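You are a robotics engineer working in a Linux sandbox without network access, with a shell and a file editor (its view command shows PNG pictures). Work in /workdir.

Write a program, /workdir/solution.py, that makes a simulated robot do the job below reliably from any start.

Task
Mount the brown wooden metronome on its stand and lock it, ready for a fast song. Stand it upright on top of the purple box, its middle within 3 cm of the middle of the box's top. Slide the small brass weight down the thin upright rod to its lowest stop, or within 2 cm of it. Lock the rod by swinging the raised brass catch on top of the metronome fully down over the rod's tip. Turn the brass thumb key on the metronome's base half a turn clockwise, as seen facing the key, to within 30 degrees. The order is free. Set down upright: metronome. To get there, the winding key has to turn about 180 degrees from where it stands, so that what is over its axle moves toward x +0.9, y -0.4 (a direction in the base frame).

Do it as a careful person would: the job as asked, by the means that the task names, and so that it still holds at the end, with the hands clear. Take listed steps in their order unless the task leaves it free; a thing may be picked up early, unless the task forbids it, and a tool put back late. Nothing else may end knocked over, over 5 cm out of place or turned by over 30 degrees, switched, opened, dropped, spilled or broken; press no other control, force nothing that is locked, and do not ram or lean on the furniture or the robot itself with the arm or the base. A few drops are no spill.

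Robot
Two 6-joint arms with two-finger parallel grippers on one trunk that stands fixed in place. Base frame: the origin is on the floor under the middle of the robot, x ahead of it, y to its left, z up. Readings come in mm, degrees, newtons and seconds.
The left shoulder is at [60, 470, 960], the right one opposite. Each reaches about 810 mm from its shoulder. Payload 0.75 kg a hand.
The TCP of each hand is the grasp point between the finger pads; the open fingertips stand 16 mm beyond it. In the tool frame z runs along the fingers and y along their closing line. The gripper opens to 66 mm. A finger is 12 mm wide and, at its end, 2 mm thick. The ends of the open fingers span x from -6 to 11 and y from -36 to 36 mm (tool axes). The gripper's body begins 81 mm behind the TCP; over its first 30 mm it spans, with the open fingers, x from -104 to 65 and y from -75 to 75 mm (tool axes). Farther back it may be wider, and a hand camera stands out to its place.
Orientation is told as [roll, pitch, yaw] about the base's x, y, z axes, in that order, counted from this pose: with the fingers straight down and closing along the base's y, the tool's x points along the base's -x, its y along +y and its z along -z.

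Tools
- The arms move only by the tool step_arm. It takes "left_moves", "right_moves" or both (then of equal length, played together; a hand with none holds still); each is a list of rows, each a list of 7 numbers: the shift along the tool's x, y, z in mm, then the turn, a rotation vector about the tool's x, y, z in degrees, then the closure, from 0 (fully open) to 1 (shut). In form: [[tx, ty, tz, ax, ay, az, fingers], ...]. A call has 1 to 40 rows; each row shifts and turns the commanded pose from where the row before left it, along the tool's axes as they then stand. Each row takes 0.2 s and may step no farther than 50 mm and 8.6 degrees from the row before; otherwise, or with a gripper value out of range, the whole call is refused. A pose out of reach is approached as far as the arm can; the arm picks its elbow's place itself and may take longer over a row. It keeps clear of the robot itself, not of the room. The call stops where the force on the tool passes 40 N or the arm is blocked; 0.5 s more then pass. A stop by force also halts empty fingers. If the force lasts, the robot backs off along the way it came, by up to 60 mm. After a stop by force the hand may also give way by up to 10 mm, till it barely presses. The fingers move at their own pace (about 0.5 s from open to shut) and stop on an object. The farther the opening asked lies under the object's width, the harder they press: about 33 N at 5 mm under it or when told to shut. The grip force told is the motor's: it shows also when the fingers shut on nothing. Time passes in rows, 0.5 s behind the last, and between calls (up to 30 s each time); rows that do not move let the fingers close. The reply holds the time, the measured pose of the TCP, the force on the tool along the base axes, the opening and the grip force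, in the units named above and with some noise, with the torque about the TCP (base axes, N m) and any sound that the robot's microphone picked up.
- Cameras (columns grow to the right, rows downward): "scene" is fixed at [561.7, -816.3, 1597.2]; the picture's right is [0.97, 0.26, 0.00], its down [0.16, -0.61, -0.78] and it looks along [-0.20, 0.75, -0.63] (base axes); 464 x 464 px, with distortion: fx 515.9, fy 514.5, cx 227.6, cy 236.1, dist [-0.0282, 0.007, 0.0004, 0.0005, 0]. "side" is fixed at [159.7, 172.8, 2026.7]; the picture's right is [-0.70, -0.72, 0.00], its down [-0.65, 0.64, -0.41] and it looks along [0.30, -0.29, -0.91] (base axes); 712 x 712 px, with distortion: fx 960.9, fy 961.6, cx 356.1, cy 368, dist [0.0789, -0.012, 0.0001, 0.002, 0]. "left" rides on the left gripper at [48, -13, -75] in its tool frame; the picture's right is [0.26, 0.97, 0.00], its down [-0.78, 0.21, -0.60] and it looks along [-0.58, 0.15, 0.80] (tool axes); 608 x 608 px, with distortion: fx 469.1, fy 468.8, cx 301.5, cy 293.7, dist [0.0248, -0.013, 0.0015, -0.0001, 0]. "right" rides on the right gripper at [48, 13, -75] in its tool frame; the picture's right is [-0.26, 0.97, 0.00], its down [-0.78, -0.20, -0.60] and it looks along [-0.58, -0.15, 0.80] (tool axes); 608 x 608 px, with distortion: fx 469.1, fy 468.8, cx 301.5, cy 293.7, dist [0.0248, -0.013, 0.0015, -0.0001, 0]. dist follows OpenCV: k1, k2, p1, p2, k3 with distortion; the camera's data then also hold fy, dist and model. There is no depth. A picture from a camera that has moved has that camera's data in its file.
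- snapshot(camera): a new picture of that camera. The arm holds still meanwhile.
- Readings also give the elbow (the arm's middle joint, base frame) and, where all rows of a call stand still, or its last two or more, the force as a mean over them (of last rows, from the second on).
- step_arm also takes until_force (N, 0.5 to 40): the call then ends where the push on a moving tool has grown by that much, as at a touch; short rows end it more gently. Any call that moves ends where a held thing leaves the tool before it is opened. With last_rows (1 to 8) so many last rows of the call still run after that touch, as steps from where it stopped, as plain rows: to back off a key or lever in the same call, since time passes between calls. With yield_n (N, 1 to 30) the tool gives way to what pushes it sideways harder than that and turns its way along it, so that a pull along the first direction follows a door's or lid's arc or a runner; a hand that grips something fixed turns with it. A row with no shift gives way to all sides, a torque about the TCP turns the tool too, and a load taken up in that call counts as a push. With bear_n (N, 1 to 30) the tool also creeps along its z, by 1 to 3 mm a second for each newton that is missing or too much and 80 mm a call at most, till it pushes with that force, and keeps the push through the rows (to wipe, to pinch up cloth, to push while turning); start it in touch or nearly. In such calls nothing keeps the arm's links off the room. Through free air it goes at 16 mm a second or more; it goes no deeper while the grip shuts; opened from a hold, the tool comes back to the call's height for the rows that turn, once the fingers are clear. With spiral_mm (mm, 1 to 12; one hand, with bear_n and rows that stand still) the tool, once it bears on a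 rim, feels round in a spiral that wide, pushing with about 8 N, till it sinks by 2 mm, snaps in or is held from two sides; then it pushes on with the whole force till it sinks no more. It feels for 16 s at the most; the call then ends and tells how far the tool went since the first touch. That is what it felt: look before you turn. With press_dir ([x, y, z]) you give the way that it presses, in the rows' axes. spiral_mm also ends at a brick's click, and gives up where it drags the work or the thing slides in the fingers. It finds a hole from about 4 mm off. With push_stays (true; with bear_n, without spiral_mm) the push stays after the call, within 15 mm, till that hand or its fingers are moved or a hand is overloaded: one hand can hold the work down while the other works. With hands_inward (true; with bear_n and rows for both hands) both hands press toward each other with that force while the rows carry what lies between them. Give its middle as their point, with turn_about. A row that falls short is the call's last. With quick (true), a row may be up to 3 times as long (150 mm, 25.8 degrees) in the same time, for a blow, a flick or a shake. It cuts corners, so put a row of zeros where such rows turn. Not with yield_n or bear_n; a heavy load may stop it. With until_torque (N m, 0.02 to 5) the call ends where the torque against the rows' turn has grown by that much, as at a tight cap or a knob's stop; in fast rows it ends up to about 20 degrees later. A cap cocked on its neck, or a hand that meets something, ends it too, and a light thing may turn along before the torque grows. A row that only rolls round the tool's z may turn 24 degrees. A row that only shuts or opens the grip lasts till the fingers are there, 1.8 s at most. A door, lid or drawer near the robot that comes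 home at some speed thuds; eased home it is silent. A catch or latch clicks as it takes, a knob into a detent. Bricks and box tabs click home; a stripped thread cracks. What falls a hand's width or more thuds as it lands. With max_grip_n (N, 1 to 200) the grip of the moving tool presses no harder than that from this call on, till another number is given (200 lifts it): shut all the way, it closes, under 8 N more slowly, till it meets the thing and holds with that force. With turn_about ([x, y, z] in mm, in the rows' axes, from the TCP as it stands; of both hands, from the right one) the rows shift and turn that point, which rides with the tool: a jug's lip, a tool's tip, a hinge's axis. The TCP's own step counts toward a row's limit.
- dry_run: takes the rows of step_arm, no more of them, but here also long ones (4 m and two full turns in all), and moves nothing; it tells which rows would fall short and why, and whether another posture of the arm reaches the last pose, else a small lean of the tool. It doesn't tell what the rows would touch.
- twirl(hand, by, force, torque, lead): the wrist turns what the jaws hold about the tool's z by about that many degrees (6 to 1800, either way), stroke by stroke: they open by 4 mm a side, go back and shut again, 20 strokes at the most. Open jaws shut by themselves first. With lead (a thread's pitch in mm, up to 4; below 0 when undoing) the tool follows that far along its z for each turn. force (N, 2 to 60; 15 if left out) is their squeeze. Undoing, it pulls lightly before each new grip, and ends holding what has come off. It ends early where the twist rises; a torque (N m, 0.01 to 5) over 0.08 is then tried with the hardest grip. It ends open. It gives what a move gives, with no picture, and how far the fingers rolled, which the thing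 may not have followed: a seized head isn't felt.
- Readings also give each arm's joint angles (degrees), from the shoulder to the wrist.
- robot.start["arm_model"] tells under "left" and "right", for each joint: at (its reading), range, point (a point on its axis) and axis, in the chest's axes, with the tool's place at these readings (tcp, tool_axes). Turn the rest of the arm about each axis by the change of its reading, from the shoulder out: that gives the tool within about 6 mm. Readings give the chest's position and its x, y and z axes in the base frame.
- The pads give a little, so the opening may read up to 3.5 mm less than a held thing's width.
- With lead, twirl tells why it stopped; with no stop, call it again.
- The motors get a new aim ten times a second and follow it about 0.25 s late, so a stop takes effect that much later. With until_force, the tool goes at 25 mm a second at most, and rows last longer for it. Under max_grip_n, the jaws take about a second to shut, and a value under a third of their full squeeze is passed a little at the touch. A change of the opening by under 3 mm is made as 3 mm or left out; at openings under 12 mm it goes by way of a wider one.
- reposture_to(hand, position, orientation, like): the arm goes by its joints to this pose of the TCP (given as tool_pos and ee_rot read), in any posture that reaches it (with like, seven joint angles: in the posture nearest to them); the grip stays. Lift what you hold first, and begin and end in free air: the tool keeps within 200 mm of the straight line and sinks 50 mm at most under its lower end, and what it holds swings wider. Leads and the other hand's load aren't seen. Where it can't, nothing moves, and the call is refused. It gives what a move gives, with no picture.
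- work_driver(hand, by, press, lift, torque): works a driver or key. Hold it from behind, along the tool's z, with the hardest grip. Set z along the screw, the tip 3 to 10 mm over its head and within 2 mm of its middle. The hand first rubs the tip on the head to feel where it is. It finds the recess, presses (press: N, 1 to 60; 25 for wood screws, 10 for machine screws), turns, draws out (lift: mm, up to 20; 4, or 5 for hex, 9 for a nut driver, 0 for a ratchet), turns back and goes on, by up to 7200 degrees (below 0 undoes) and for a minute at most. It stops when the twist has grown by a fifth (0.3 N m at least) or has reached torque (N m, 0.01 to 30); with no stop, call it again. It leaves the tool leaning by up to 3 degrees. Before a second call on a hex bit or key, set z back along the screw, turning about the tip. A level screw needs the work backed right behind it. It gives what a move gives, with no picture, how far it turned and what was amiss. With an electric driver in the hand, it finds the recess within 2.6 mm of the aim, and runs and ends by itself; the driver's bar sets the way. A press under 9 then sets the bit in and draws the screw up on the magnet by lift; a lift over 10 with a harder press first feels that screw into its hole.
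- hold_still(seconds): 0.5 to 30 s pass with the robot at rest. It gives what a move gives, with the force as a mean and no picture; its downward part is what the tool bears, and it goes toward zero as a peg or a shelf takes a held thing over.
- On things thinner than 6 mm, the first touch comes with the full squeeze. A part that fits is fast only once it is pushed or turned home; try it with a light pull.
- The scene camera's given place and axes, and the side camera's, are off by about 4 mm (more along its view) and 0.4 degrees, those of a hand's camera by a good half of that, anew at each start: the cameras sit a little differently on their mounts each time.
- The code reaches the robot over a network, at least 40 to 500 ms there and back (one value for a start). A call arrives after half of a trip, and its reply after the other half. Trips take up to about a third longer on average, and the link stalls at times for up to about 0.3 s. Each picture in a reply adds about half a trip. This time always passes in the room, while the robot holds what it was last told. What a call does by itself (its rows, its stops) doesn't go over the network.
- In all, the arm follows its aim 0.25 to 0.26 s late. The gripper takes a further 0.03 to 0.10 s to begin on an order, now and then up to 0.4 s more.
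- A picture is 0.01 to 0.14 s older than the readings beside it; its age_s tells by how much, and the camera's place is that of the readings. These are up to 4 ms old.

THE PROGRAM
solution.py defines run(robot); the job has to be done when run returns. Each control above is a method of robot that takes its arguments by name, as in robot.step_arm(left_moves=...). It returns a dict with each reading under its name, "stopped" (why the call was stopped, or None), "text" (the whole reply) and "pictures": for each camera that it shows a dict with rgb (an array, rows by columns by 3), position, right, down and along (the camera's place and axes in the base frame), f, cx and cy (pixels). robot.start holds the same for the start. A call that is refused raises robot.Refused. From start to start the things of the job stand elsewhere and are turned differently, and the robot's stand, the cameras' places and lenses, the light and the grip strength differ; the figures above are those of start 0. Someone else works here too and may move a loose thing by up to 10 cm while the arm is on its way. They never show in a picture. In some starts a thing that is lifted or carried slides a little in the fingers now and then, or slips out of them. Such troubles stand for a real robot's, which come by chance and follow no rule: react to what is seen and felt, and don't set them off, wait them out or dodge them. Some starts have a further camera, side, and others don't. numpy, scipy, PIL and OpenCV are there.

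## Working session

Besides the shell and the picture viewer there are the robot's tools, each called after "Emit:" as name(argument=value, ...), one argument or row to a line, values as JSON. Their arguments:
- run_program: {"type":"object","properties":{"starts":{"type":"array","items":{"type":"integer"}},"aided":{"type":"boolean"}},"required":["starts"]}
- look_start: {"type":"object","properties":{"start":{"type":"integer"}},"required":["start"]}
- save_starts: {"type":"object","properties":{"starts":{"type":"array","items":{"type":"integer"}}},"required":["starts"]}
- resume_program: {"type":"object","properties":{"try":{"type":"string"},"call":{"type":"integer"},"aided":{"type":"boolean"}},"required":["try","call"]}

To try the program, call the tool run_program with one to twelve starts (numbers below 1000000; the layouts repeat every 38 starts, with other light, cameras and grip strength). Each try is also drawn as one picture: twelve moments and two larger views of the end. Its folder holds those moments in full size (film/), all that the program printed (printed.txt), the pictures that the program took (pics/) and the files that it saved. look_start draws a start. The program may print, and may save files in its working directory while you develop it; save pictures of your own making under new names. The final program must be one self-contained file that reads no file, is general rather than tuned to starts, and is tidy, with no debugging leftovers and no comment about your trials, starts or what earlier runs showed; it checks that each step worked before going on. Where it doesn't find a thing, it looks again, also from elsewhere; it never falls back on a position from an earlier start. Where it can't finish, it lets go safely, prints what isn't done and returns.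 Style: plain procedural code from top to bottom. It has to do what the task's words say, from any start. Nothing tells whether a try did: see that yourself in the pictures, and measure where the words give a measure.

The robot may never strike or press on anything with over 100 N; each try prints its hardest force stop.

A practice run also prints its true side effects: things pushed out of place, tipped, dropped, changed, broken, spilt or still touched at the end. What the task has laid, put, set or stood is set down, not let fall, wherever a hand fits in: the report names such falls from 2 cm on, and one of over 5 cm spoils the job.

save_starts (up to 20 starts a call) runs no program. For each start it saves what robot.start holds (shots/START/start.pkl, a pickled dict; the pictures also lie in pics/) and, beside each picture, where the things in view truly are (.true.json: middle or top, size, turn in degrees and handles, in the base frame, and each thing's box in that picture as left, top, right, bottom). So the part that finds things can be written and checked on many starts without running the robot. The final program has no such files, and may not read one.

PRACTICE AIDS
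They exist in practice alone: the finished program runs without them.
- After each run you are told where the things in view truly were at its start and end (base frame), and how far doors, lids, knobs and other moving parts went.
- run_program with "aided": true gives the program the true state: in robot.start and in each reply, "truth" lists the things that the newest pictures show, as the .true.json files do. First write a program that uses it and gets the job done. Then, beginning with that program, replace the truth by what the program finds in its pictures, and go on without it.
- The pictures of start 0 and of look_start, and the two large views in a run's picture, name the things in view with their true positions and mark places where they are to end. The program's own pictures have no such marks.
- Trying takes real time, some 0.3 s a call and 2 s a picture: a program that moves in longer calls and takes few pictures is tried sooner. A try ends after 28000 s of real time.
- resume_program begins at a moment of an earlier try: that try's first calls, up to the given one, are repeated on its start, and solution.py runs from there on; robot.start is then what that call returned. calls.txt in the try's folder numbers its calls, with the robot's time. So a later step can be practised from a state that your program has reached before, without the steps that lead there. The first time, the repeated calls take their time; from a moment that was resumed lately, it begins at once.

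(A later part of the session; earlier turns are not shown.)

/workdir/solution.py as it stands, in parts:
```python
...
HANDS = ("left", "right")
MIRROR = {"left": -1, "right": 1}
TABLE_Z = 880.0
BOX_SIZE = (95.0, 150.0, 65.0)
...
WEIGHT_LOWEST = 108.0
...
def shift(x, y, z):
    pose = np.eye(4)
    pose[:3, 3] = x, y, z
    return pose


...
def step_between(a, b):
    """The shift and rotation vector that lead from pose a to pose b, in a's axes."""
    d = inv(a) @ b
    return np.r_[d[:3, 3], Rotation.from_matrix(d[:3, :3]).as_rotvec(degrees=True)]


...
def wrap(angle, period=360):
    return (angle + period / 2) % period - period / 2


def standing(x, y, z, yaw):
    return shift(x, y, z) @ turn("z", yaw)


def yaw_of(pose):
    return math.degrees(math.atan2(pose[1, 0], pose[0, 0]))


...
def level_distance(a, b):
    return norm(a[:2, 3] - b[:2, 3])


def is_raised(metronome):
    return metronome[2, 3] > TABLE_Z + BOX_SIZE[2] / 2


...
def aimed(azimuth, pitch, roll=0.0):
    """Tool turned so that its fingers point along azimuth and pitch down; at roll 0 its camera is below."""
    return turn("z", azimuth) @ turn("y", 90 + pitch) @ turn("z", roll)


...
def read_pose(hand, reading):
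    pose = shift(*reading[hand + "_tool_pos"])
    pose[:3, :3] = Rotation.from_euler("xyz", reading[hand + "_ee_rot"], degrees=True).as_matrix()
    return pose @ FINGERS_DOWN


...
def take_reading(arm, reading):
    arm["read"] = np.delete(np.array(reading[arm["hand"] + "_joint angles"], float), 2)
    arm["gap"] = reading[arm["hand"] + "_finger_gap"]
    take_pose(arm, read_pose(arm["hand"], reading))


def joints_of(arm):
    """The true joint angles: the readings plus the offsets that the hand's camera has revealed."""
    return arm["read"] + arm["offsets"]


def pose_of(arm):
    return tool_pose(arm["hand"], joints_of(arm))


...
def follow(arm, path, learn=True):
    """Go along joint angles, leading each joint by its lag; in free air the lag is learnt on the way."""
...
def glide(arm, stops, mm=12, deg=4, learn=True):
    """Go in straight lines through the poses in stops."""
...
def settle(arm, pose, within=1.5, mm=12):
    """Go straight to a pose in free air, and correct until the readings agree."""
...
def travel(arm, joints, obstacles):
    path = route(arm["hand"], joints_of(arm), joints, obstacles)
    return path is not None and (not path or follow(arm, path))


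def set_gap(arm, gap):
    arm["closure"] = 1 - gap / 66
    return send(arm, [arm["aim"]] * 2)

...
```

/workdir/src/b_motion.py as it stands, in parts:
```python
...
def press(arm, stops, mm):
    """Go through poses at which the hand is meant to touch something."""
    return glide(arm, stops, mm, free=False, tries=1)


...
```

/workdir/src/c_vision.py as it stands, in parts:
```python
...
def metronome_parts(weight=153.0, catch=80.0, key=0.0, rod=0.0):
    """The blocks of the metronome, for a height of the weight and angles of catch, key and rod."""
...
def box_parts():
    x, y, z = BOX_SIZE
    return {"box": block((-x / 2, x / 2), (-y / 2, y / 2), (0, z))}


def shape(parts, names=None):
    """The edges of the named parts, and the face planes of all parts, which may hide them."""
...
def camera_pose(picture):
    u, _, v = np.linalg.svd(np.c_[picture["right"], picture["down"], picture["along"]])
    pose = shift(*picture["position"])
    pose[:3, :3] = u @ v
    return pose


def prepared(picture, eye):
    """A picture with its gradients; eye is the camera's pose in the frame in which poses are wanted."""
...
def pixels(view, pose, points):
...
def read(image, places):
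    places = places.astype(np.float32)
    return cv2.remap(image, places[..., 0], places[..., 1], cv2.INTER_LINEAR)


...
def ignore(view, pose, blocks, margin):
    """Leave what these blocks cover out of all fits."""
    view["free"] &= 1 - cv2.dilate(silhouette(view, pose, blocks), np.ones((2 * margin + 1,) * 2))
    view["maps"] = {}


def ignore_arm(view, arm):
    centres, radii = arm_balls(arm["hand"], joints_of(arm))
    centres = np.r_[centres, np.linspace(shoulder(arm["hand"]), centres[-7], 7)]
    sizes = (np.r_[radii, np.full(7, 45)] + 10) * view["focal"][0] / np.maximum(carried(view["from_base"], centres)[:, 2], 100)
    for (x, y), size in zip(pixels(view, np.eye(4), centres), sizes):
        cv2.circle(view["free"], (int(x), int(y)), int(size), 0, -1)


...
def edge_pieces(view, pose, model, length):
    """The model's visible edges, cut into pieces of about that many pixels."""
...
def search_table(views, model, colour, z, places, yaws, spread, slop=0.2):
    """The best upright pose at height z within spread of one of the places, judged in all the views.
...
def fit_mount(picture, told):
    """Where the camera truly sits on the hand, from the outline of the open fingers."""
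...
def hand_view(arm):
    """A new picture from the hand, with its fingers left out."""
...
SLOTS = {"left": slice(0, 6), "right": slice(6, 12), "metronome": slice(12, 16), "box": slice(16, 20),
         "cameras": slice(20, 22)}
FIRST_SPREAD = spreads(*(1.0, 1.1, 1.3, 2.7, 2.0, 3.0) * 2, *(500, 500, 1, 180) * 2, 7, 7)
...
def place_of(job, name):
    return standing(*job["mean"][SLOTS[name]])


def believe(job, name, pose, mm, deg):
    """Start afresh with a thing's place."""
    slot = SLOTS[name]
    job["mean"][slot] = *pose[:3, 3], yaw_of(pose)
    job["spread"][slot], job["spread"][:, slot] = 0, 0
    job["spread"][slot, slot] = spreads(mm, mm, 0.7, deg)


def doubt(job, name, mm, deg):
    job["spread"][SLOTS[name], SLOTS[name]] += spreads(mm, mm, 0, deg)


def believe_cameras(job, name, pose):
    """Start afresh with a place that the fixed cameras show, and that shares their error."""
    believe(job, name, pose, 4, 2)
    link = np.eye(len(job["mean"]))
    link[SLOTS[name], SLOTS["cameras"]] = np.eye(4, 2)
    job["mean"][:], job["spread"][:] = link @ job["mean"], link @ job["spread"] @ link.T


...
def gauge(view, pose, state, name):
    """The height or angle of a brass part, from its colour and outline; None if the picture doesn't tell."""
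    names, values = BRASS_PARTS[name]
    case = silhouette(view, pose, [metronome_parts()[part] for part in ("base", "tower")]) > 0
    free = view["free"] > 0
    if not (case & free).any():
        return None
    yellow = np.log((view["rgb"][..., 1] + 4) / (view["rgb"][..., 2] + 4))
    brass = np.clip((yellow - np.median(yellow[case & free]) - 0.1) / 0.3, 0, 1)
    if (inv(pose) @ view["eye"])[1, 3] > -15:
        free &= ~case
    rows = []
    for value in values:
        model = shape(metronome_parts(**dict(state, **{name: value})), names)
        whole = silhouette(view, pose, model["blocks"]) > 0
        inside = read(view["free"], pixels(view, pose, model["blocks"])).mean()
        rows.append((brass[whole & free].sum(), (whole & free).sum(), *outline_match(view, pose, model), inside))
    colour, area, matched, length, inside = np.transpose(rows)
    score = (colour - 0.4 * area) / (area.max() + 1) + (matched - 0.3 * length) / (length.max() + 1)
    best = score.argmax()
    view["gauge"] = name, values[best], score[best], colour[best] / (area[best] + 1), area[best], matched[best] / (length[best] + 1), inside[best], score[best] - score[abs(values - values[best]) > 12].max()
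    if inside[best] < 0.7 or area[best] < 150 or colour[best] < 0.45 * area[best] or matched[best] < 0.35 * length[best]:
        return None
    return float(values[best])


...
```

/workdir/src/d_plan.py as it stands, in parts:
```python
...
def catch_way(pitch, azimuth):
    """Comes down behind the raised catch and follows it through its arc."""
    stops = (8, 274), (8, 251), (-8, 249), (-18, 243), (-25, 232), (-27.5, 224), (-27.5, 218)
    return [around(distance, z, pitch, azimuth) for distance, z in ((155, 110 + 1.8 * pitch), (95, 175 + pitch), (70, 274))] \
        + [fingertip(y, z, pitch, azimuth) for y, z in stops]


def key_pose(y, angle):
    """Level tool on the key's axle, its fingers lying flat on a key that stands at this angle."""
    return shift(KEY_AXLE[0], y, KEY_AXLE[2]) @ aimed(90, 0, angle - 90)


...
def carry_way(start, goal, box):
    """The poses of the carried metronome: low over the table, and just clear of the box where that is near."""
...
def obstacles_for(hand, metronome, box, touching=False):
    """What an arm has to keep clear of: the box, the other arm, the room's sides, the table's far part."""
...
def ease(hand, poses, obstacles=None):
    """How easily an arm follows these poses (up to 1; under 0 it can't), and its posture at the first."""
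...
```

```bash
cd /workdir; python - <<'E'
p='src/c_vision.py'; s=open(p).read()
s=s.replace("if inside[best] < 0.7 or area[best] < 150 or colour[best] < 0.45 * area[best] or matched[best] < 0.35 * length[best]:",
"if inside[best] < 0.7 or area.max() < 150 or colour[best] < 0.4 * area[best] - 40 or matched[best] < 0.35 * length[best] - 10:")
open(p,'w').write(s)
p='src/d_plan.py'; s=open(p).read()
s=s.replace("(95, 175 + pitch)","(95, 195 + 0.7 * pitch)")
open(p,'w').write(s)
E
cat > src/e_steps.py <<'E'


# ---------------------------------------------------------------- finding the things

WORK_AREA = [(x, y) for x in (330, 550) for y in (-220, 0, 220)]
BOX_AREA = [(x, y) for x in (420, 660) for y in (-280, -60, 160, 380)]
CASE_PARTS = "base", "tower", "scale", "key", "catch"


def new_job(robot):
    job = {"robot": robot, "mean": np.zeros(len(FIRST_SPREAD)), "spread": FIRST_SPREAD.copy(), "arms": {},
           "parts": {"weight": 153.0, "catch": 80.0, "key": 0.0}, "key goal": None, "inspected": False, "failures": [],
           "cameras": [name for name in robot.start["pictures"] if name not in HANDS]}
    for hand in HANDS:
        picture, pose = robot.start["pictures"][hand], read_pose(hand, robot.start)
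        arm = {"robot": robot, "hand": hand, "aim": pose, "aim_known": False, "closure": 0.0, "sag": 0.0,
               "side": np.zeros(6), "trail": np.zeros((2, 6)), "offsets": job["mean"][SLOTS[hand]],
               "told mount": inv(pose) @ camera_pose(picture)}
        take_reading(arm, robot.start)
        arm["home"], arm["camera"] = arm["read"].copy(), fit_mount(picture, arm["told mount"])
        job["arms"][hand] = arm
    return job


def fixed_views(job):
    """New pictures from the fixed cameras, with the arms left out."""
    views = []
    for name in job["cameras"]:
        picture = job["robot"].snapshot(camera=name)["pictures"][name]
        views.append(prepared(picture, camera_pose(picture)))
        for arm in job["arms"].values():
            ignore_arm(views[-1], arm)
    return views


def find_box(views, metronome, places, slop=0.2):
    """The box's likeliest pose, leaving out what the metronome covers."""
    views = [dict(view, free=view["free"].copy(), maps={}) for view in views]
    for view in views if metronome is not None else ():
        ignore(view, metronome, metronome_parts().values(), 3)
    return search_table(views, shape(box_parts()), purple, TABLE_Z, places, range(0, 180, 15), 150, slop)


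def find_both(job, views, slop):
    """The likeliest poses of the metronome, on the table or on the box, and of the box."""
    model, yaws = shape(metronome_parts(**job["parts"]), CASE_PARTS), range(0, 360, 15)
    box = find_box(views, None, BOX_AREA, slop)
    metronome = search_table(views, model, wooden, TABLE_Z, WORK_AREA + BOX_AREA, yaws, 150, slop)
    raised = search_table(views, model, wooden, TABLE_Z + BOX_SIZE[2], [box["pose"][:2, 3]], yaws, 70, slop)
    if raised["score"] > metronome["score"] - 0.05 and level_distance(raised["pose"], box["pose"]) < 90:
        metronome = raised
    return {"metronome": metronome, "box": find_box(views, metronome["pose"], BOX_AREA, slop)}


def survey(job):
    """Find both things with the fixed cameras; failing that, move the arms and look from the hands as well."""
    missing = {"metronome", "box"}
    for azimuth in (None, 25, 65):
        for hand, arm in job["arms"].items() if azimuth else ():
            pose = shift(290, -270 * MIRROR[hand], 1290) @ aimed(azimuth * MIRROR[hand], 70)
            travel(arm, ease(hand, [pose])[1], [])
        for source in ("fixed",) + HANDS * bool(azimuth):
            views = fixed_views(job) if source == "fixed" else [hand_view(job["arms"][source])]
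            for name, found in find_both(job, views, 0.2 if source == "fixed" else 2).items():
                if name in missing and found["score"] > 0.55:
                    missing.remove(name)
                    believe_cameras(job, name, found["pose"])
                    doubt(job, name, *((0, 0) if source == "fixed" else (30, 5)))
            if not missing:
                return True
    print("Not found:", ", ".join(sorted(missing)))
    return False


def box_stayed(job, metronome):
    """Look for the box again, and tell whether it still is where it was believed to be."""
    before = place_of(job, "box")
    found = find_box(fixed_views(job), metronome, [before[:2, 3]])
    if found["score"] > 0.5:
        believe_cameras(job, "box", found["pose"])
    return level_distance(before, place_of(job, "box")) < 15


# ---------------------------------------------------------------- steps

def surroundings(job, hand):
    return obstacles_for(hand, place_of(job, "metronome"), place_of(job, "box"))


def park(job, hand):
    arm = job["arms"][hand]
    return abs(joints_of(arm) - arm["home"]).max() < 8 or travel(arm, arm["home"], surroundings(job, hand))


def look(job, arm, *names):
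    """The metronome's pose in a new picture from the hand; None unless the named parts can be read too."""
    view, parts = hand_view(arm), job["parts"]
    met = sight(job, arm, view, "metronome", shape(metronome_parts(**parts)))
    for name in names if met is not None else ():
        value = gauge(view, met, parts, name)
        if value is None:
            return None
        parts[name] += wrap(value - parts[name], 180) if name == "key" else value - parts[name]
    return met


def approach(job, step, far=(), near=()):
    """Look from the step's far place, then from its near one until two looks agree; returns the metronome's pose."""
    arm, way = job["arms"][step["hand"]], step["way"]
    if not all(park(job, hand) for hand in HANDS if hand != step["hand"]):
        return None
    if not travel(arm, step["joints"], surroundings(job, step["hand"])):
        return None
    met = look(job, arm, *far)
    stops = way[:2]
    for _ in range(3):
        if met is None or not glide(arm, [met @ pose for pose in stops], 15):
            return None
        expected = inv(pose_of(arm)) @ place_of(job, "metronome")
        met, stops = look(job, arm, *near), way[1:2]
        if met is not None and agree(expected, inv(pose_of(arm)) @ met):
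            return met
    return None


def agree(a, b):
    middle = shift(0, 0, 150)
    change = step_between(a @ middle, b @ middle)
    return norm(change[:3]) < 6 and norm(change[3:]) < 3


def withdraw(job, arm, stops):
    """Draw the hand back through these poses and open it."""
    doubt(job, "metronome", 3, 2)
    return glide(arm, stops, 10, free=False) and set_gap(arm, 66)


def catch_is_down(job):
    return job["parts"]["catch"] < 10


def weight_is_down(job):
    return job["parts"]["weight"] < WEIGHT_LOWEST + 9


def key_is_turned(job):
    return job["key goal"] is not None and job["parts"]["key"] > job["key goal"] - 16


def is_mounted(job):
    metronome = place_of(job, "metronome")
    return is_raised(metronome) and level_distance(metronome, place_of(job, "box")) < 18


def close_catch(job, step):
    arm, way = job["arms"][step["hand"]], step["way"]
    met = approach(job, step, near=["catch"])
    if met is None:
        return False
    if not catch_is_down(job):
        if set_gap(arm, 5) and glide(arm, [met @ way[2]]) and settle(arm, met @ way[3]):
            press(arm, [met @ pose for pose in way[4:]], 4)
        above = shift(0, 0, (met @ way[2] - pose_of(arm))[2, 3] - 25) @ pose_of(arm)
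        if not withdraw(job, arm, [above, met @ shift(0, 0, -25) @ way[2], met @ way[1]]):
            return False
        job["parts"]["catch"] = 20.0
        met = look(job, arm, "catch")
    return met is not None and glide(arm, [met @ way[0]], 15) and catch_is_down(job)


def lower_weight(job, step):
    """Push the weight down unless it is there already; this also inspects the catch."""
    arm, way = job["arms"][step["hand"]], step["way"]
    met = approach(job, step, far=["weight"], near=["catch"])
    if met is None:
        return False
    if weight_is_down(job) or not catch_is_down(job):
        job["inspected"] = True
        return glide(arm, [met @ way[0]], 15)
    if set_gap(arm, 12) and settle(arm, met @ way[2]) and glide(arm, [met @ way[3]], 6):
        press(arm, [met @ way[4]], 6)
    above = shift(0, 0, 12) @ pose_of(arm)
    if not withdraw(job, arm, [above, met @ shift(0, -50, 12) @ inv(met) @ above, met @ way[0]]):
        return False
    job["inspected"] = look(job, arm, "weight", "catch") is not None
    return job["inspected"] and weight_is_down(job)


def turn_key(job, step):
    arm, parts = job["arms"][step["hand"]], job["parts"]
    met = approach(job, step, near=["key"])
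    if met is None:
        return False
    if job["key goal"] is None:
        job["key goal"] = parts["key"] + 180
    start = angle = parts["key"]
    job["inspected"] = False
    if set_gap(arm, 22) and settle(arm, met @ key_pose(-100, start)) and press(arm, [met @ key_pose(-71, start)], 6) \
            and set_gap(arm, 0) and 2 < arm["gap"] < 9:
        joints, roll = joints_of(arm), np.eye(6)[5] * MIRROR[step["hand"]]
        follow(arm, [joints + a * roll for a in np.linspace(0, job["key goal"] - start, 29)[1:]], False, 2)
        angle = start + (joints_of(arm) - joints) @ roll
    parts["key"] = angle
    if not set_gap(arm, 22) or not withdraw(job, arm, [met @ key_pose(-165, angle)]):
        return False
    return look(job, arm, "key") is not None and key_is_turned(job)


def holds(arm):
    return arm["gap"] > 25


def set_down(arm, pose):
    """Lower the held metronome to the tool pose at which it should stand, and tell whether something bears it."""
    press(arm, [shift(0, 0, -12 - arm["sag"]) @ pose], 5)
    borne = (pose_of(arm) - pose)[2, 3] > -10
    return holds(arm) and borne and press(arm, [shift(0, 0, -arm["sag"] - 1) @ pose_of(arm)], 6)


def convey(job, arm, start, goal):
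    """Carry the gripped metronome to its goal, or back if the box is no longer there; returns where it stands."""
    held = inv(start) @ pose_of(arm)
    way = [pose @ held for pose in carry_way(start, goal, place_of(job, "box"))]
    if not settle(arm, way[0], 5, 8):
        return start if holds(arm) and set_down(arm, start @ held) else None
    if glide(arm, way[1:], 16, 5) and (not is_raised(goal) or box_stayed(job, pose_of(arm) @ inv(held))) \
            and settle(arm, way[-1], 5) and set_down(arm, goal @ held):
        return goal
    if not holds(arm):
        return None
    gone = min(range(len(way)), key=lambda i: norm(step_between(way[i], pose_of(arm))))
    height = pose_of(arm)[2, 3]
    back = [shift(0, 0, max(0, height - pose[2, 3])) @ pose for pose in way[gone::-1]]
    return start if glide(arm, back, 16, 5) and set_down(arm, start @ held) else None


def carry(job, step):
    arm, way, goal = job["arms"][step["hand"]], step["way"], step["goal"]
    met = approach(job, step)
    if met is None:
        return False
    if not box_stayed(job, met):
        return glide(arm, [met @ way[0]], 15)
    if is_raised(goal):
        goal = standing(*place_of(job, "box")[:2, 3], goal[2, 3], yaw_of(goal))
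    job["inspected"], place = False, met
    if settle(arm, met @ way[2]) and press(arm, [met @ way[3]], 8) and set_gap(arm, 0) and 40 < arm["gap"] < 60:
        trail, arm["sag"] = arm["trail"].copy(), 7.0
        place = convey(job, arm, met, goal)
        arm["trail"], arm["sag"] = trail, 0.0
    if place is None:
        print("The metronome slipped from the hand.")
        place = pose_of(arm) @ inv(way[3])
        believe(job, "metronome", place, 30, 10)
        withdraw(job, arm, [place @ shift(0, 0, 180 - pose[2, 3] + way[3][2, 3] - 180) @ pose for pose in way[2::-1]])
        return False
    believe(job, "metronome", place, 5, 3)
    if not set_gap(arm, 66) or not withdraw(job, arm, [place @ pose for pose in way[2::-1]]):
        return False
    met = look(job, arm)
    if met is None:
        return False
    box_stayed(job, met)
    return place is goal and (is_mounted(job) or not is_raised(goal))


STEPS = {"catch": close_catch, "carry": carry, "weight": lower_weight, "key": turn_key}
E
cat > src/f_run.py <<'E'


# ---------------------------------------------------------------- the job

def left_to_do(job):
    done = {"catch": catch_is_down(job), "carry": is_mounted(job), "weight": weight_is_down(job) and job["inspected"],
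            "key": key_is_turned(job)}
    return [kind for kind in done if not done[kind]]


def run(robot):
    job = new_job(robot)
    found = survey(job)
    for _ in range(24):
        if not found or not left_to_do(job):
            break
        key_turn = job["parts"]["key"], job["key goal"] or job["parts"]["key"] + 180
        steps = plan(place_of(job, "metronome"), place_of(job, "box"), left_to_do(job), key_turn, job["failures"])
        if not steps:
            print("Neither arm can reach what is left to do.")
            break
        if not STEPS[steps[0]["kind"]](job, steps[0]):
            print("The", steps[0]["kind"], "step did not work; looking again.")
            job["failures"].append(steps[0]["name"])
            for hand in HANDS:
                park(job, hand)
            found = survey(job)
    for hand in HANDS:
        park(job, hand)
    print("Not done: " + ", ".join(left_to_do(job)) if left_to_do(job) else "Done.")
E
cat > dev/dbg.py <<'E'


# ---- development helpers
import pickle, traceback
LOG = open("log.txt", "w")
np.set_printoptions(suppress=True, linewidth=200)
def log(*a):
    print(*a, file=LOG, flush=True)
LAST = {}
def spy(robot):
    step, snap, repo = robot.step_arm, robot.snapshot, robot.reposture_to
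    def note(r):
        for t in r.get("truth") or []:
            LAST[t["name"]] = t
        LAST["n"] = LAST.get("n", 0) + 1
    def step_arm(**k):
        r = step(**k); note(r)
        h = "left" if "left_moves" in k else "right"
        extra = " ".join(l for l in r["text"].split("\n") if any(w in l for w in ("sound", "click", "thud", "heard")))[:80]
        log(f"  #{LAST['n']} t={r['time']} {h[0]} {len(k[h + '_moves'])}r f={np.round(r[h + '_ft_force']).astype(int)} gap={r[h + '_finger_gap']} z={r[h + '_tool_pos'][2]:.0f} q={np.delete(np.round(r[h + '_joint angles']).astype(int), 2)}", state(), ("STOP " + r["stopped"][:90]) if r["stopped"] else "", extra)
        return r
    def snapshot(**k):
        r = snap(**k); note(r)
        log(f"  #{LAST['n']} snap {k['camera']}")
        return r
    def reposture_to(**k):
        r = repo(**k); note(r)
        return r
    note(robot.start); LAST["n"] = 0
    robot.step_arm, robot.snapshot, robot.reposture_to = step_arm, snapshot, reposture_to
def state():
    m = LAST.get("metronome")
    if not m: return ""
    return f"| M {np.array(m['centre'], int)} y{m['yaw']:.0f} t{m['tilt']} B {np.array(LAST['pedal box']['centre'][:2], int)} " + " ".join(f"{n[0]}={LAST[k]['now']}" for n, k in (("w", "metronome weight"), ("c", "metronome catch"), ("k", "winding key"), ("p", "metronome pendulum")) if k in LAST)
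def tru(name):
    t = LAST[name]
    return standing(t["centre"][0], t["centre"][1], t["foot_top_z"][0], t["yaw"])
def save_overlay(view, pose, model):
    im = np.ascontiguousarray((255 * (np.clip(view["rgb"], 0, 255)[:, :, ::-1] / 255.) ** .6).astype(np.uint8))
    if pose is not None:
        for a, b in (pixels(view, pose, edge_pieces(view, pose, model, 6)) * 16).round().astype(int):
            cv2.line(im, tuple(map(int, a)), tuple(map(int, b)), (0, 255, 0), 1, cv2.LINE_AA, 4)
    cv2.imwrite(f"fit_{LAST.get('n', 0):03d}.jpg", im)
SIGHTS, BOXES = [], []
_sight, _gauge, _plan, _find_box, _find_both, _set_down, _run = sight, gauge, plan, find_box, find_both, set_down, run
def sight(job, arm, view, name, model):
    before = inv(pose_of(arm)) @ place_of(job, name)
    rec = dict(n=LAST.get("n"), hand=arm["hand"], name=name, gap=arm["gap"], parts=dict(job["parts"]), read=arm["read"].copy(), mean=job["mean"].copy(), spread=job["spread"].copy(), mount=arm["camera"]["mount"], truth=dict(LAST), gauged=[])
    pose = _sight(job, arm, view, name, model)
    rec.update(pose=pose, eye=view["eye"]); SIGHTS.append(rec); pickle.dump(SIGHTS, open("sights.pkl", "wb"))
    fit = view["fit"]
    save_overlay(view, pose if pose is not None else fit["pose"], model)
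    o = shift(0, 0, 150)
    log(f"sight #{LAST['n']} {fit['share']:.2f}/{fit['length']:.0f}{' moved' * fit['moved']}", *(["FAILED"] if pose is None else ["change", step_between(before @ o, inv(pose_of(arm)) @ pose @ o).round(1), "off", arm["offsets"].round(1), "at", job["mean"][SLOTS[name]].round(0)]))
    return pose
def gauge(view, pose, st, name):
    v = _gauge(view, pose, st, name)
    SIGHTS[-1]["gauged"].append(name); pickle.dump(SIGHTS, open("sights.pkl", "wb"))
    t = LAST.get({"weight": "metronome weight", "catch": "metronome catch", "key": "winding key"}[name])
    log("gauge", name, v, "true", t and t["now"] + 108 * (name == "weight"), np.round(view.get("gauge", (0, 0))[1:], 2))
    return v
def describe(st):
    return f"{st['kind']}:{st['hand'][0]}{st['name'][2]}@{st['name'][3]:.0f}" + (f"->{'box' if is_raised(st['goal']) else 'tab'}{st['goal'][:2,3].round()}{yaw_of(st['goal']):.0f}" if "goal" in st else "") + f"({st['score']:.1f})"
def plan(*a):
    steps = _plan(*a)
    log("PLAN", steps and " ".join(map(describe, steps)), state())
    return steps
def find_box(views, metronome, places, slop=0.2):
    f = _find_box(views, metronome, places, slop)
    if len(places) == 1:
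        BOXES.append(dict(n=LAST["n"], metronome=metronome, place=places[0], free=[np.packbits(v["free"]) for v in views], truth=dict(LAST), found=f)); pickle.dump(BOXES, open("boxes.pkl", "wb"))
        log(f"box #{LAST['n']} {f['score']:.2f}", f["pose"][:2, 3].round(), "true", LAST.get("pedal box", {}).get("centre"))
    return f
def find_both(job, views, slop):
    f = _find_both(job, views, slop)
    log("SURVEY", slop, *(f"{n} {v['score']:.2f} {v['pose'][:3, 3].round()} {yaw_of(v['pose']):.0f}" for n, v in f.items()), state())
    return f
def set_down(arm, pose):
    ok = _set_down(arm, pose)
    log("set_down", ok, "dz", round((pose_of(arm) - pose)[2, 3], 1))
    return ok
def run(robot):
    spy(robot)
    try:
        _run(robot)
    except Exception:
        log(traceback.format_exc()); raise
    log("END", state())
E
cat > mk.sh <<'E'
#!/bin/bash
cd /workdir; cat src/[a-f]_*.py "$@" > solution.py; python -m py_compile solution.py; python -m pyflakes solution.py 2>/dev/null
E
sed -i 's/\[a-e\]_/[a-f]_/' dev/u.py; ./mk.sh dev/dbg.py
```

```text
(no output)
```

Emit:
run_program(
  starts=[0,1,3,7,8,12,27,33],
  aided=true,
)

```text
start 0: the program ran to its end; ended at 1221 s after 467 calls; force stops 8, the hardest at 40 N; side effects: metronome tipped; metronome was dropped, not set down; picture: runs/008_start0/film.png
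truly, at the start (base frame, mm): metronome middle [545.0, -210.0, 993.0], turned -22.0 degrees; pedal box middle [467.0, 118.0, 912.0], turned 158.0 degrees; metronome weight middle [534.0, -236.0, 1033.0], slid to 45.0 (shut 0.0, open 90.0); metronome catch middle [539.0, -225.0, 1119.0], turned to 80.0 degrees (shut 0.0, open 80.0); winding key middle [545.0, -277.0, 910.0], turned to -0.0 degrees (shut 0.0, open 360.0); metronome pendulum middle [535.0, -235.0, 1018.0], turned to 0.0 degrees (shut -28.0, open 28.0)
truly, at the end (base frame, mm): metronome middle [621.0, 181.0, 920.0], turned -109.0 degrees; pedal box middle [466.0, 119.0, 912.0], turned 159.0 degrees; metronome catch middle [676.0, 292.0, 888.0], turned to 80.0 degrees (shut 0.0, open 80.0); winding key middle [653.0, 79.0, 917.0], turned to -0.0 degrees (shut 0.0, open 360.0)
truly, parts that move: metronome weight slides from 0 (shut) to 90 (open) mm: 45 at the start, 20.8 to 45 on the way, 20.9 at the end; metronome catch turns from 0 (shut) to 80 (open) degrees: 80 at the start, -0 to 80 on the way, 80 at the end; winding key turns from 0 (shut) to 360 (open) degrees: -0 at the start, -0 to -0 on the way, -0 at the end; metronome pendulum turns from -28 (shut) to 28 (open) degrees: 0 at the start, -0.8 to 9.5 on the way, 9.5 at the end
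The carry step did not work; looking again.
The carry step did not work; looking again.
The carry step did not work; looking again.
The carry step did not work; looking again.
The carry step did not work; looking again.
The carry step did not work; looking again.
The left arm was stopped in row 3 (left hand): the force on the tool passed its limit at 40 N (the readings are from after the stop); the commanded pose is now the measured one
The left arm was stopped in row 6 (left hand): the force on the tool passed its limit at 40 N (the readings are from after the stop); the commanded pose is now the measured one
The left arm was stopped in row 7 (left hand): the force on the tool passed its limit at 40 N (the readings are from after the stop); the commanded pose is now the measured one
The left arm was stopped in row 4 (left hand): the force on the tool passed its limit at 40 N (the readings are from after the stop); the commanded pose is now the measured one
The carry step did not work; looking again.
The left arm was stopped in row 3 (left hand): the force on the tool passed its limit at 40 N (the readings are from after the stop); the commanded pose is now the measured one
The carry step did not work; looking again.
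The carry step did not work; looking again.
The left arm was stopped in row 3 (left hand): the force on the tool passed its limit at 40 N (the readings are from after the stop); the commanded pose is now the measured one
The carry step did not work; looking again.
The carry step did not work; looking again.
The carry step did not work; looking again.
The carry step did not work; looking again.
The left arm was stopped in row 3 (left hand): the force on the tool passed its limit at 40 N (the readings are from after the stop); the commanded pose is now the measured one
The left arm was stopped in row 6 (left hand): the force on the tool passed its limit at 40 N (the readings are from after the stop); the commanded pose is now the measured one
The carry step did not work; looking again.
Neither arm can reach what is left to do.
Not done: carry, weight, key

start 1: the program ran to its end; ended at 186 s after 80 calls; force stops 0; side effects: none; picture: runs/008_start1/film.png
truly, at the start (base frame, mm): metronome middle [473.0, -122.0, 993.0], turned 128.0 degrees; pedal box middle [532.0, 164.0, 912.0], turned 23.0 degrees; metronome weight middle [495.0, -105.0, 1033.0], slid to 45.0 (shut 0.0, open 90.0); metronome catch middle [486.0, -112.0, 1119.0], turned to 80.0 degrees (shut 0.0, open 80.0); winding key middle [506.0, -64.0, 910.0], turned to -0.0 degrees (shut 0.0, open 360.0); metronome pendulum middle [494.0, -105.0, 1018.0], turned to 0.0 degrees (shut -28.0, open 28.0)
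truly, at the end (base frame, mm): metronome middle [540.0, 158.0, 1057.0], turned -159.0 degrees; pedal box middle [532.0, 164.0, 912.0], turned 23.0 degrees; metronome weight middle [529.0, 184.0, 1053.0], slid to -0.0 (shut 0.0, open 90.0); metronome catch middle [530.0, 183.0, 1164.0], turned to -0.0 degrees (shut 0.0, open 80.0); winding key middle [494.0, 207.0, 975.0], turned to 179.3 degrees (shut 0.0, open 360.0); metronome pendulum middle [529.0, 183.0, 1083.0], turned to 0.4 degrees (shut -28.0, open 28.0)
truly, parts that move: metronome weight slides from 0 (shut) to 90 (open) mm: 45 at the start, -0 to 45 on the way, -0 at the end; metronome catch turns from 0 (shut) to 80 (open) degrees: 80 at the start, -0 to 80 on the way, -0 at the end; winding key turns from 0 (shut) to 360 (open) degrees: -0 at the start, -0 to 179.3 on the way, 179.3 at the end; metronome pendulum turns from -28 (shut) to 28 (open) degrees: 0 at the start, -0.4 to 0.4 on the way, 0.4 at the end
The catch step did not work; looking again.
Done.

start 3: the program ran to its end; ended at 798 s after 374 calls; force stops 0; side effects: none; picture: runs/008_start3/film.png
truly, at the start (base frame, mm): metronome middle [491.0, -171.0, 993.0], turned 120.0 degrees; pedal box middle [452.0, -13.0, 912.0], turned -88.0 degrees; metronome weight middle [515.0, -157.0, 1033.0], slid to 45.0 (shut 0.0, open 90.0); metronome catch middle [505.0, -163.0, 1119.0], turned to 80.0 degrees (shut 0.0, open 80.0); winding key middle [532.0, -118.0, 910.0], turned to -0.0 degrees (shut 0.0, open 360.0); metronome pendulum middle [514.0, -157.0, 1018.0], turned to 0.0 degrees (shut -28.0, open 28.0)
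truly, at the end (base frame, mm): metronome middle [459.0, -35.0, 1057.0], turned 179.0 degrees; pedal box middle [452.0, -13.0, 912.0], turned -88.0 degrees; metronome weight middle [459.0, -7.0, 1053.0], slid to -0.0 (shut 0.0, open 90.0); metronome catch middle [459.0, -8.0, 1164.0], turned to -0.0 degrees (shut 0.0, open 80.0); winding key middle [434.0, 28.0, 975.0], turned to 178.2 degrees (shut 0.0, open 360.0)
truly, parts that move: metronome weight slides from 0 (shut) to 90 (open) mm: 45 at the start, -0 to 45 on the way, -0 at the end; metronome catch turns from 0 (shut) to 80 (open) degrees: 80 at the start, -0 to 80 on the way, -0 at the end; winding key turns from 0 (shut) to 360 (open) degrees: -0 at the start, -0 to 178.2 on the way, 178.2 at the end; metronome pendulum turns from -28 (shut) to 28 (open) degrees: 0 at the start, -0.4 to 0.4 on the way, 0.4 at the end
The catch step did not work; looking again.
The carry step did not work; looking again.
The carry step did not work; looking again.
The carry step did not work; looking again.
The carry step did not work; looking again.
The carry step did not work; looking again.
The carry step did not work; looking again.
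The carry step did not work; looking again.
The carry step did not work; looking again.
The carry step did not work; looking again.
The carry step did not work; looking again.
The carry step did not work; looking again.
Done.

start 7: the program ran to its end; ended at 186 s after 93 calls; force stops 0; side effects: none; picture: runs/008_start7/film.png
truly, at the start (base frame, mm): metronome middle [362.0, -154.0, 993.0], turned 134.0 degrees; pedal box middle [568.0, 75.0, 912.0], turned -27.0 degrees; metronome weight middle [382.0, -134.0, 1033.0], slid to 45.0 (shut 0.0, open 90.0); metronome catch middle [374.0, -143.0, 1119.0], turned to 80.0 degrees (shut 0.0, open 80.0); winding key middle [389.0, -93.0, 910.0], turned to -0.0 degrees (shut 0.0, open 360.0); metronome pendulum middle [381.0, -135.0, 1018.0], turned to 0.0 degrees (shut -28.0, open 28.0)
truly, at the end (base frame, mm): metronome middle [578.0, 69.0, 1057.0], turned -151.0 degrees; pedal box middle [568.0, 75.0, 912.0], turned -27.0 degrees; metronome weight middle [564.0, 93.0, 1053.0], slid to -0.0 (shut 0.0, open 90.0); metronome catch middle [565.0, 92.0, 1164.0], turned to -0.0 degrees (shut 0.0, open 80.0); winding key middle [526.0, 111.0, 975.0], turned to 178.1 degrees (shut 0.0, open 360.0)
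truly, parts that move: metronome weight slides from 0 (shut) to 90 (open) mm: 45 at the start, -0 to 45 on the way, -0 at the end; metronome catch turns from 0 (shut) to 80 (open) degrees: 80 at the start, -0 to 80 on the way, -0 at the end; winding key turns from 0 (shut) to 360 (open) degrees: -0 at the start, -0 to 178.1 on the way, 178.1 at the end; metronome pendulum turns from -28 (shut) to 28 (open) degrees: 0 at the start, -0.1 to 0.4 on the way, 0.4 at the end
Done.

start 8: the program ran to its end; ended at 192 s after 80 calls; force stops 3, the hardest at 40 N; side effects: metronome tipped; metronome was dropped, not set down; picture: runs/008_start8/film.png
truly, at the start (base frame, mm): metronome middle [416.0, 1.0, 993.0], turned 65.0 degrees; pedal box middle [565.0, 62.0, 912.0], turned 167.0 degrees; metronome weight middle [441.0, -11.0, 1033.0], slid to 45.0 (shut 0.0, open 90.0); metronome catch middle [431.0, -6.0, 1119.0], turned to 80.0 degrees (shut 0.0, open 80.0); winding key middle [483.0, -3.0, 910.0], turned to -0.0 degrees (shut 0.0, open 360.0)
truly, at the end (base frame, mm): metronome middle [279.0, 61.0, 920.0], turned 144.0 degrees; pedal box middle [565.0, 62.0, 912.0], turned 167.0 degrees; metronome weight middle [238.0, 56.0, 912.0], slid to 35.7 (shut 0.0, open 90.0); metronome catch middle [179.0, 100.0, 893.0], turned to 0.7 degrees (shut 0.0, open 80.0); winding key middle [302.0, -33.0, 965.0], turned to 0.0 degrees (shut 0.0, open 360.0)
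truly, parts that move: metronome weight slides from 0 (shut) to 90 (open) mm: 45 at the start, 35.7 to 45 on the way, 35.7 at the end; metronome catch turns from 0 (shut) to 80 (open) degrees: 80 at the start, -0 to 80 on the way, 0.7 at the end; winding key turns from 0 (shut) to 360 (open) degrees: -0 at the start, -0 to -0 on the way, 0 at the end; metronome pendulum turns from -28 (shut) to 28 (open) degrees: 0 at the start, -0.4 to 0.4 on the way, -0.4 at the end
The right arm was stopped in row 3 (right hand): the force on the tool passed its limit at 40 N (the readings are from after the stop); the commanded pose is now the measured one
The right arm was stopped in row 6 (right hand): the force on the tool passed its limit at 40 N (the readings are from after the stop); the commanded pose is now the measured one
The right arm was stopped in row 4 (right hand): the force on the tool passed its limit at 40 N (the readings are from after the stop); the commanded pose is now the measured one
The metronome slipped from the hand.
The carry step did not work; looking again.
Not found: metronome
Not done: weight, key

start 12: the program ran to its end; ended at 637 s after 321 calls; force stops 37, the hardest at 40 N; side effects: metronome tipped; metronome on the floor; metronome was dropped, not set down; picture: runs/008_start12/film.png
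truly, at the start (base frame, mm): metronome middle [511.0, -174.0, 993.0], turned -108.0 degrees; pedal box middle [630.0, 183.0, 912.0], turned 5.0 degrees; metronome weight middle [484.0, -165.0, 1033.0], slid to 45.0 (shut 0.0, open 90.0); metronome catch middle [495.0, -169.0, 1119.0], turned to 80.0 degrees (shut 0.0, open 80.0); winding key middle [444.0, -178.0, 910.0], turned to -0.0 degrees (shut 0.0, open 360.0); metronome pendulum middle [485.0, -166.0, 1018.0], turned to 0.0 degrees (shut -28.0, open 28.0)
truly, at the end (base frame, mm): metronome middle [969.0, -465.0, 45.0], turned 19.0 degrees; pedal box middle [630.0, 183.0, 912.0], turned 5.0 degrees; metronome catch middle [1080.0, -409.0, 16.0], turned to 80.0 degrees (shut 0.0, open 80.0); winding key middle [878.0, -430.0, 89.0], turned to -0.0 degrees (shut 0.0, open 360.0)
truly, parts that move: metronome weight slides from 0 (shut) to 90 (open) mm: 45 at the start, 4 to 45 on the way, 4 at the end; metronome catch turns from 0 (shut) to 80 (open) degrees: 80 at the start, -0 to 80 on the way, 80 at the end; winding key turns from 0 (shut) to 360 (open) degrees: -0 at the start, -0 to -0 on the way, -0 at the end; metronome pendulum turns from -28 (shut) to 28 (open) degrees: 0 at the start, -0.7 to 0.4 on the way, -0.7 at the end
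on the tool passed its limit at 40 N (the readings are from after the stop); the commanded pose is now the measured one
The left arm was stopped in row 4 (left hand): the force on the tool passed its limit at 40 N (the readings are from after the stop); the commanded pose is now the measured one
The carry step did not work; looking again.
The left arm was stopped in row 3 (left hand): the force on the tool passed its limit at 40 N (the readings are from after the stop); the commanded pose is now the measured one
The left arm was stopped in row 6 (left hand): the force on the tool passed its limit at 40 N (the readings are from after the stop); the commanded pose is now the measured one
The left arm was stopped in row 6 (left hand): the force on the tool passed its limit at 40 N (the readings are from after the stop); the commanded pose is now the measured one
The carry step did not work; looking again.
The right arm was stopped in row 2 (right hand): the force on the tool passed its limit at 40 N (the readings are from after the stop); the commanded pose is now the measured one
The right arm was stopped in row 3 (right hand): the force on the tool passed its limit at 40 N (the readings are from after the stop); the commanded pose is now the measured one
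The right arm was stopped in row 6 (right hand): the force on the tool passed its limit at 40 N (the readings are from after the stop); the commanded pose is now the measured one
The right arm was stopped in row 3 (right hand): the force on the tool passed its limit at 40 N (the readings are from after the stop); the commanded pose is now the measured one
The right arm was stopped in row 5 (right hand): the force on the tool passed its limit at 40 N (the readings are from after the stop); the commanded pose is now the measured one
The right arm was stopped in row 5 (right hand): the force on the tool passed its limit at 40 N (the readings are from after the stop); the commanded pose is now the measured one
The metronome slipped from the hand.
The right arm was stopped in row 3 (right hand): the force on the tool passed its limit at 40 N (the readings are from after the stop); the commanded pose is now the measured one
The right arm was stopped in row 6 (right hand): the force on the tool passed its limit at 40 N (the readings are from after the stop); the commanded pose is now the measured one
The carry step did not work; looking again.
Neither arm can reach what is left to do.
Not done: carry, weight, key

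start 27: the program ran to its end; ended at 180 s after 79 calls; force stops 0; side effects: none; picture: runs/008_start27/film.png
truly, at the start (base frame, mm): metronome middle [541.0, 50.0, 993.0], turned -39.0 degrees; pedal box middle [497.0, 204.0, 912.0], turned 91.0 degrees; metronome weight middle [523.0, 28.0, 1033.0], slid to 45.0 (shut 0.0, open 90.0); metronome catch middle [531.0, 37.0, 1119.0], turned to 80.0 degrees (shut 0.0, open 80.0); winding key middle [521.0, -14.0, 910.0], turned to -0.0 degrees (shut 0.0, open 360.0)
truly, at the end (base frame, mm): metronome middle [488.0, 210.0, 1057.0], turned -55.0 degrees; pedal box middle [497.0, 204.0, 912.0], turned 91.0 degrees; metronome weight middle [465.0, 194.0, 1053.0], slid to -0.0 (shut 0.0, open 90.0); metronome catch middle [465.0, 195.0, 1164.0], turned to -0.0 degrees (shut 0.0, open 80.0); winding key middle [451.0, 154.0, 975.0], turned to 181.2 degrees (shut 0.0, open 360.0); metronome pendulum middle [466.0, 194.0, 1083.0], turned to 0.4 degrees (shut -28.0, open 28.0)
truly, parts that move: metronome weight slides from 0 (shut) to 90 (open) mm: 45 at the start, -0 to 45 on the way, -0 at the end; metronome catch turns from 0 (shut) to 80 (open) degrees: 80 at the start, -0 to 80 on the way, -0 at the end; winding key turns from 0 (shut) to 360 (open) degrees: -0 at the start, -0 to 181.2 on the way, 181.2 at the end; metronome pendulum turns from -28 (shut) to 28 (open) degrees: 0 at the start, -0.4 to 0.4 on the way, 0.4 at the end
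Done.

start 33: the program ran to its end; ended at 225 s after 98 calls; force stops 0; side effects: none; picture: runs/008_start33/film.png
truly, at the start (base frame, mm): metronome middle [353.0, -22.0, 993.0], turned 96.0 degrees; pedal box middle [502.0, -12.0, 912.0], turned 93.0 degrees; metronome weight middle [381.0, -19.0, 1033.0], slid to 45.0 (shut 0.0, open 90.0); metronome catch middle [369.0, -20.0, 1119.0], turned to 80.0 degrees (shut 0.0, open 80.0); winding key middle [412.0, 9.0, 910.0], turned to -0.0 degrees (shut 0.0, open 360.0)
truly, at the end (base frame, mm): metronome middle [503.0, -15.0, 1057.0], turned -159.0 degrees; pedal box middle [502.0, -12.0, 912.0], turned 93.0 degrees; metronome weight middle [493.0, 11.0, 1053.0], slid to -0.0 (shut 0.0, open 90.0); metronome catch middle [494.0, 10.0, 1164.0], turned to -0.0 degrees (shut 0.0, open 80.0); winding key middle [457.0, 34.0, 975.0], turned to 179.6 degrees (shut 0.0, open 360.0)
truly, parts that move: metronome weight slides from 0 (shut) to 90 (open) mm: 45 at the start, -0 to 45 on the way, -0 at the end; metronome catch turns from 0 (shut) to 80 (open) degrees: 80 at the start, -0 to 80 on the way, -0 at the end; winding key turns from 0 (shut) to 360 (open) degrees: -0 at the start, -0.2 to 179.6 on the way, 179.6 at the end; metronome pendulum turns from -28 (shut) to 28 (open) degrees: 0 at the start, -0.2 to 0.4 on the way, 0.4 at the end
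The catch step did not work; looking again.
Done.
```

```bash
cd /workdir; cat > dev/lg.sh <<'E'
#!/bin/bash
# lg.sh run start from to : compact log
sed -n "${3:-1},${4:-999}p" /workdir/runs/$1_start$2/log.txt | grep -v " snap " | sed -e 's/ w=.*c=/ c=/; s/ k=-\?0.0//; s/\[ */[/g; s/  */ /g; s/\.\]/]/g; s/\. / /g; s/ off \[[^]]*\]//; s/STOP stopped in row \([0-9]*\)[^:]*: the \([a-z]*\).*/STOP\1 \2/; s/ t=[0-9.]*//' | cut -c1-${W:-150}
E
chmod +x dev/lg.sh; dev/lg.sh 008 0 1 62
```

```text
SURVEY 0.2 metronome 0.85 [542 -211 880] -22 box 0.82 [472 118 880] 159 | M [545 -210 993] y-22 t0 B [467 118] c=80.0 p=0.0
PLAN catch:r30@0(0.9) | M [545 -210 993] y-22 t0 B [467 118] c=80.0 p=0.0
 #4 r 18r f=[3 0 6] gap=66.1 z=1057 q=[-7 4 105 64 68 -100] | M [545 -210 993] y-22 t0 B [467 118] c=80.0 p=0.0 
sight #5 0.86/2549 change [21.3 -2.3 12.8 2.1 0.3 -3.9] at [543 -215 880 -22]
 #6 r 9r f=[-13 0 -4] gap=66.1 z=1118 q=[1 5 93 63 64 -84] | M [545 -210 993] y-22 t0 B [467 118] c=80.0 p=0.0 
sight #7 0.80/1659 change [-0.6 1.1 -2.1 -0.1 -0 0 ] at [543 -214 880 -23]
gauge catch 76.0 true 80.0 [76 0.63 0.78 4835 0.58 1 0.09]
 #8 r 2r f=[-9 -1 -3] gap=5.6 z=1119 q=[1 5 92 63 63 -84] | M [545 -210 993] y-22 t0 B [467 118] c=80.0 p=0.0 
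 #9 r 7r f=[-16 -1 -9] gap=5.6 z=1176 q=[4 6 80 58 67 -72] | M [545 -210 993] y-22 t0 B [467 118] c=80.0 p=0.0 
 #10 r 7r f=[-18 -5 -9] gap=5.6 z=1174 q=[12 14 71 55 62 -65] | M [545 -210 993] y-22 t0 B [467 118] c=80.0 p=0.0 
 #11 r 24r f=[12 0 16] gap=5.6 z=1130 q=[8 10 86 63 58 -79] | M [545 -210 993] y-22 t0 B [467 118] c=-0.0 p=-0.0 heard: click
 #12 r 13r f=[18 0 2] gap=5.6 z=1119 q=[1 5 93 63 64 -84] | M [545 -210 993] y-22 t0 B [467 118] c=-0.0 p=-0.0 
 #13 r 2r f=[18 0 4] gap=65.8 z=1120 q=[1 5 93 63 64 -84] | M [545 -210 993] y-22 t0 B [467 118] c=-0.0 p=-0.0 
sight #14 0.72/1560 change [-0.7 -1.8 0.9 0.1 0 0.7] at [542 -216 880 -22]
gauge catch 0.0 true 0.0 [0 0.29 0.65 2162 0.58 1 0.37]
 #15 r 7r f=[6 1 5] gap=65.8 z=1066 q=[-8 4 104 67 67 -100] | M [545 -210 993] y-22 t0 B [467 118] c=-0.0 p=-0.0 
PLAN carry:r0@0->box[472 116]-22(0.9) weight:r20@0(0.9) key:r0@0(1.0) | M [545 -210 993] y-22 t0 B [467 118] c=-0.0 p=-0.0
 #16 r 6r f=[4 0 6] gap=65.8 z=988 q=[-13 22 118 99 82 -140] | M [545 -210 993] y-22 t0 B [467 118] c=-0.0 p=-0.0 
sight #17 0.88/1902 change [1.8 1.8 -1.1 -0.2 0.1 -0.2] at [543 -215 880 -22]
 #18 r 8r f=[-2 -2 -8] gap=65.8 z=1034 q=[-2 18 112 106 73 -132] | M [545 -210 993] y-22 t0 B [467 118] c=-0.0 p=-0.0 
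sight #19 0.85/2254 change [0.2 1.1 0.8 -0 0 -0 ] at [543 -215 880 -22]
box #21 0.82 [472 118] true [467.0, 118.0, 912.0]
 #22 r 6r f=[-2 -2 -8] gap=65.8 z=1073 q=[3 16 106 107 67 -125] | M [545 -210 993] y-22 t0 B [467 118] c=-0.0 p=-0.0 
 #23 r 5r f=[-16 -5 1] gap=65.8 z=1070 q=[7 18 103 110 63 -125] | M [545 -210 993] y-22 t0 B [467 118] c=-0.0 p=-0.0 
 #24 r 2r f=[-15 -2 0] gap=48.3 z=1071 q=[7 19 103 109 63 -125] | M [545 -210 993] y-22 t0 B [467 118] c=-0.0 p=-0.2 
 #25 r 4r f=[-1 -1 -14] gap=48.3 z=1084 q=[7 17 101 107 62 -120] | M [545 -210 1005] y-22 t1 B [467 118] c=-0.0 p=-0.1 
 #26 r 2r f=[19 2 -8] gap=48.3 z=1090 q=[7 17 101 107 62 -120] | M [545 -210 1010] y-22 t1 B [467 118] c=-0.0 p=-0.1 
 #27 r 29r f=[-12 -19 -4] gap=48.3 z=1148 q=[49 33 63 106 18 -103] | M [472 122 1070] y-22 t1 B [467 118] c=-0.0 p=-0.1 
box #29 0.66 [454 120] true [467.0, 118.0, 912.0]
 #30 r 29r f=[-14 0 -8] gap=48.3 z=1153 q=[7 12 95 102 60 -110] | M [547 -210 1072] y-22 t0 B [467 118] c=-0.0 p=-0.1 
 #31 r 21r f=[5 0 10] gap=48.3 z=1070 q=[7 19 104 111 64 -126] | M [544 -210 993] y-22 t0 B [467 118] c=-0.0 p=-0.1 
 #32 r 3r f=[7 1 6] gap=48.3 z=1070 q=[7 19 104 112 64 -127] | M [544 -210 993] y-22 t0 B [467 118] c=-0.0 p=-0.1 
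set_down True dz -0.4
 #33 r 2r f=[5 0 5] gap=66.1 z=1070 q=[8 19 105 112 65 -128] | M [544 -210 993] y-22 t0 B [467 118] c=-0.0 p=-0.1 
 #34 r 19r f=[4 1 5] gap=66.1 z=990 q=[-13 22 118 100 82 -139] | M [544 -210 993] y-22 t0 B [467 118] c=-0.0 p=-0.1 
 #35 r 2r f=[3 1 5] gap=66.1 z=990 q=[-13 22 118 100 82 -139] | M [544 -210 993] y-22 t0 B [467 118] c=-0.0 p=-0.1 
sight #36 0.88/1907 change [0.4 1 -0.3 -0 0 -0.6] at [544 -214 880 -22]
box #38 0.82 [472 118] true [467.0, 118.0, 912.0]
 #39 r 26r f=[0 -1 -10] gap=66.1 z=1157 q=[-1 -19 91 3 107 0] | M [544 -210 993] y-22 t0 B [467 118] c=-0.0 p=-0.1 
SURVEY 0.2 metronome 0.85 [541 -211 880] -22 box 0.82 [472 118 880] 159 | M [544 -210 993] y-22 t0 B [467 118] c=-0.0 p=-0.1
PLAN carry:r10@0->box[473 116]-22(0.8) weight:r20@0(0.9) key:r0@0(1.0) | M [544 -210 993] y-22 t0 B [467 118] c=-0.0 p=-0.1
 #42 r 35r f=[-13 4 1] gap=66.1 z=1018 q=[-12 14 116 -89 -77 51] | M [544 -210 993] y-22 t0 B [467 118] c=-0.0 p=-0.1 
sight #43 0.87/2180 change [-2.7 -0.4 3 0.4 0.1 0.2] at [543 -214 880 -22]
 #44 r 8r f=[-13 -1 -1] gap=66.1 z=1057 q=[-1 12 110 -84 -69 60] | M [544 -210 993] y-22 t0 B [467 118] c=-0.0 p=-0.1 
```

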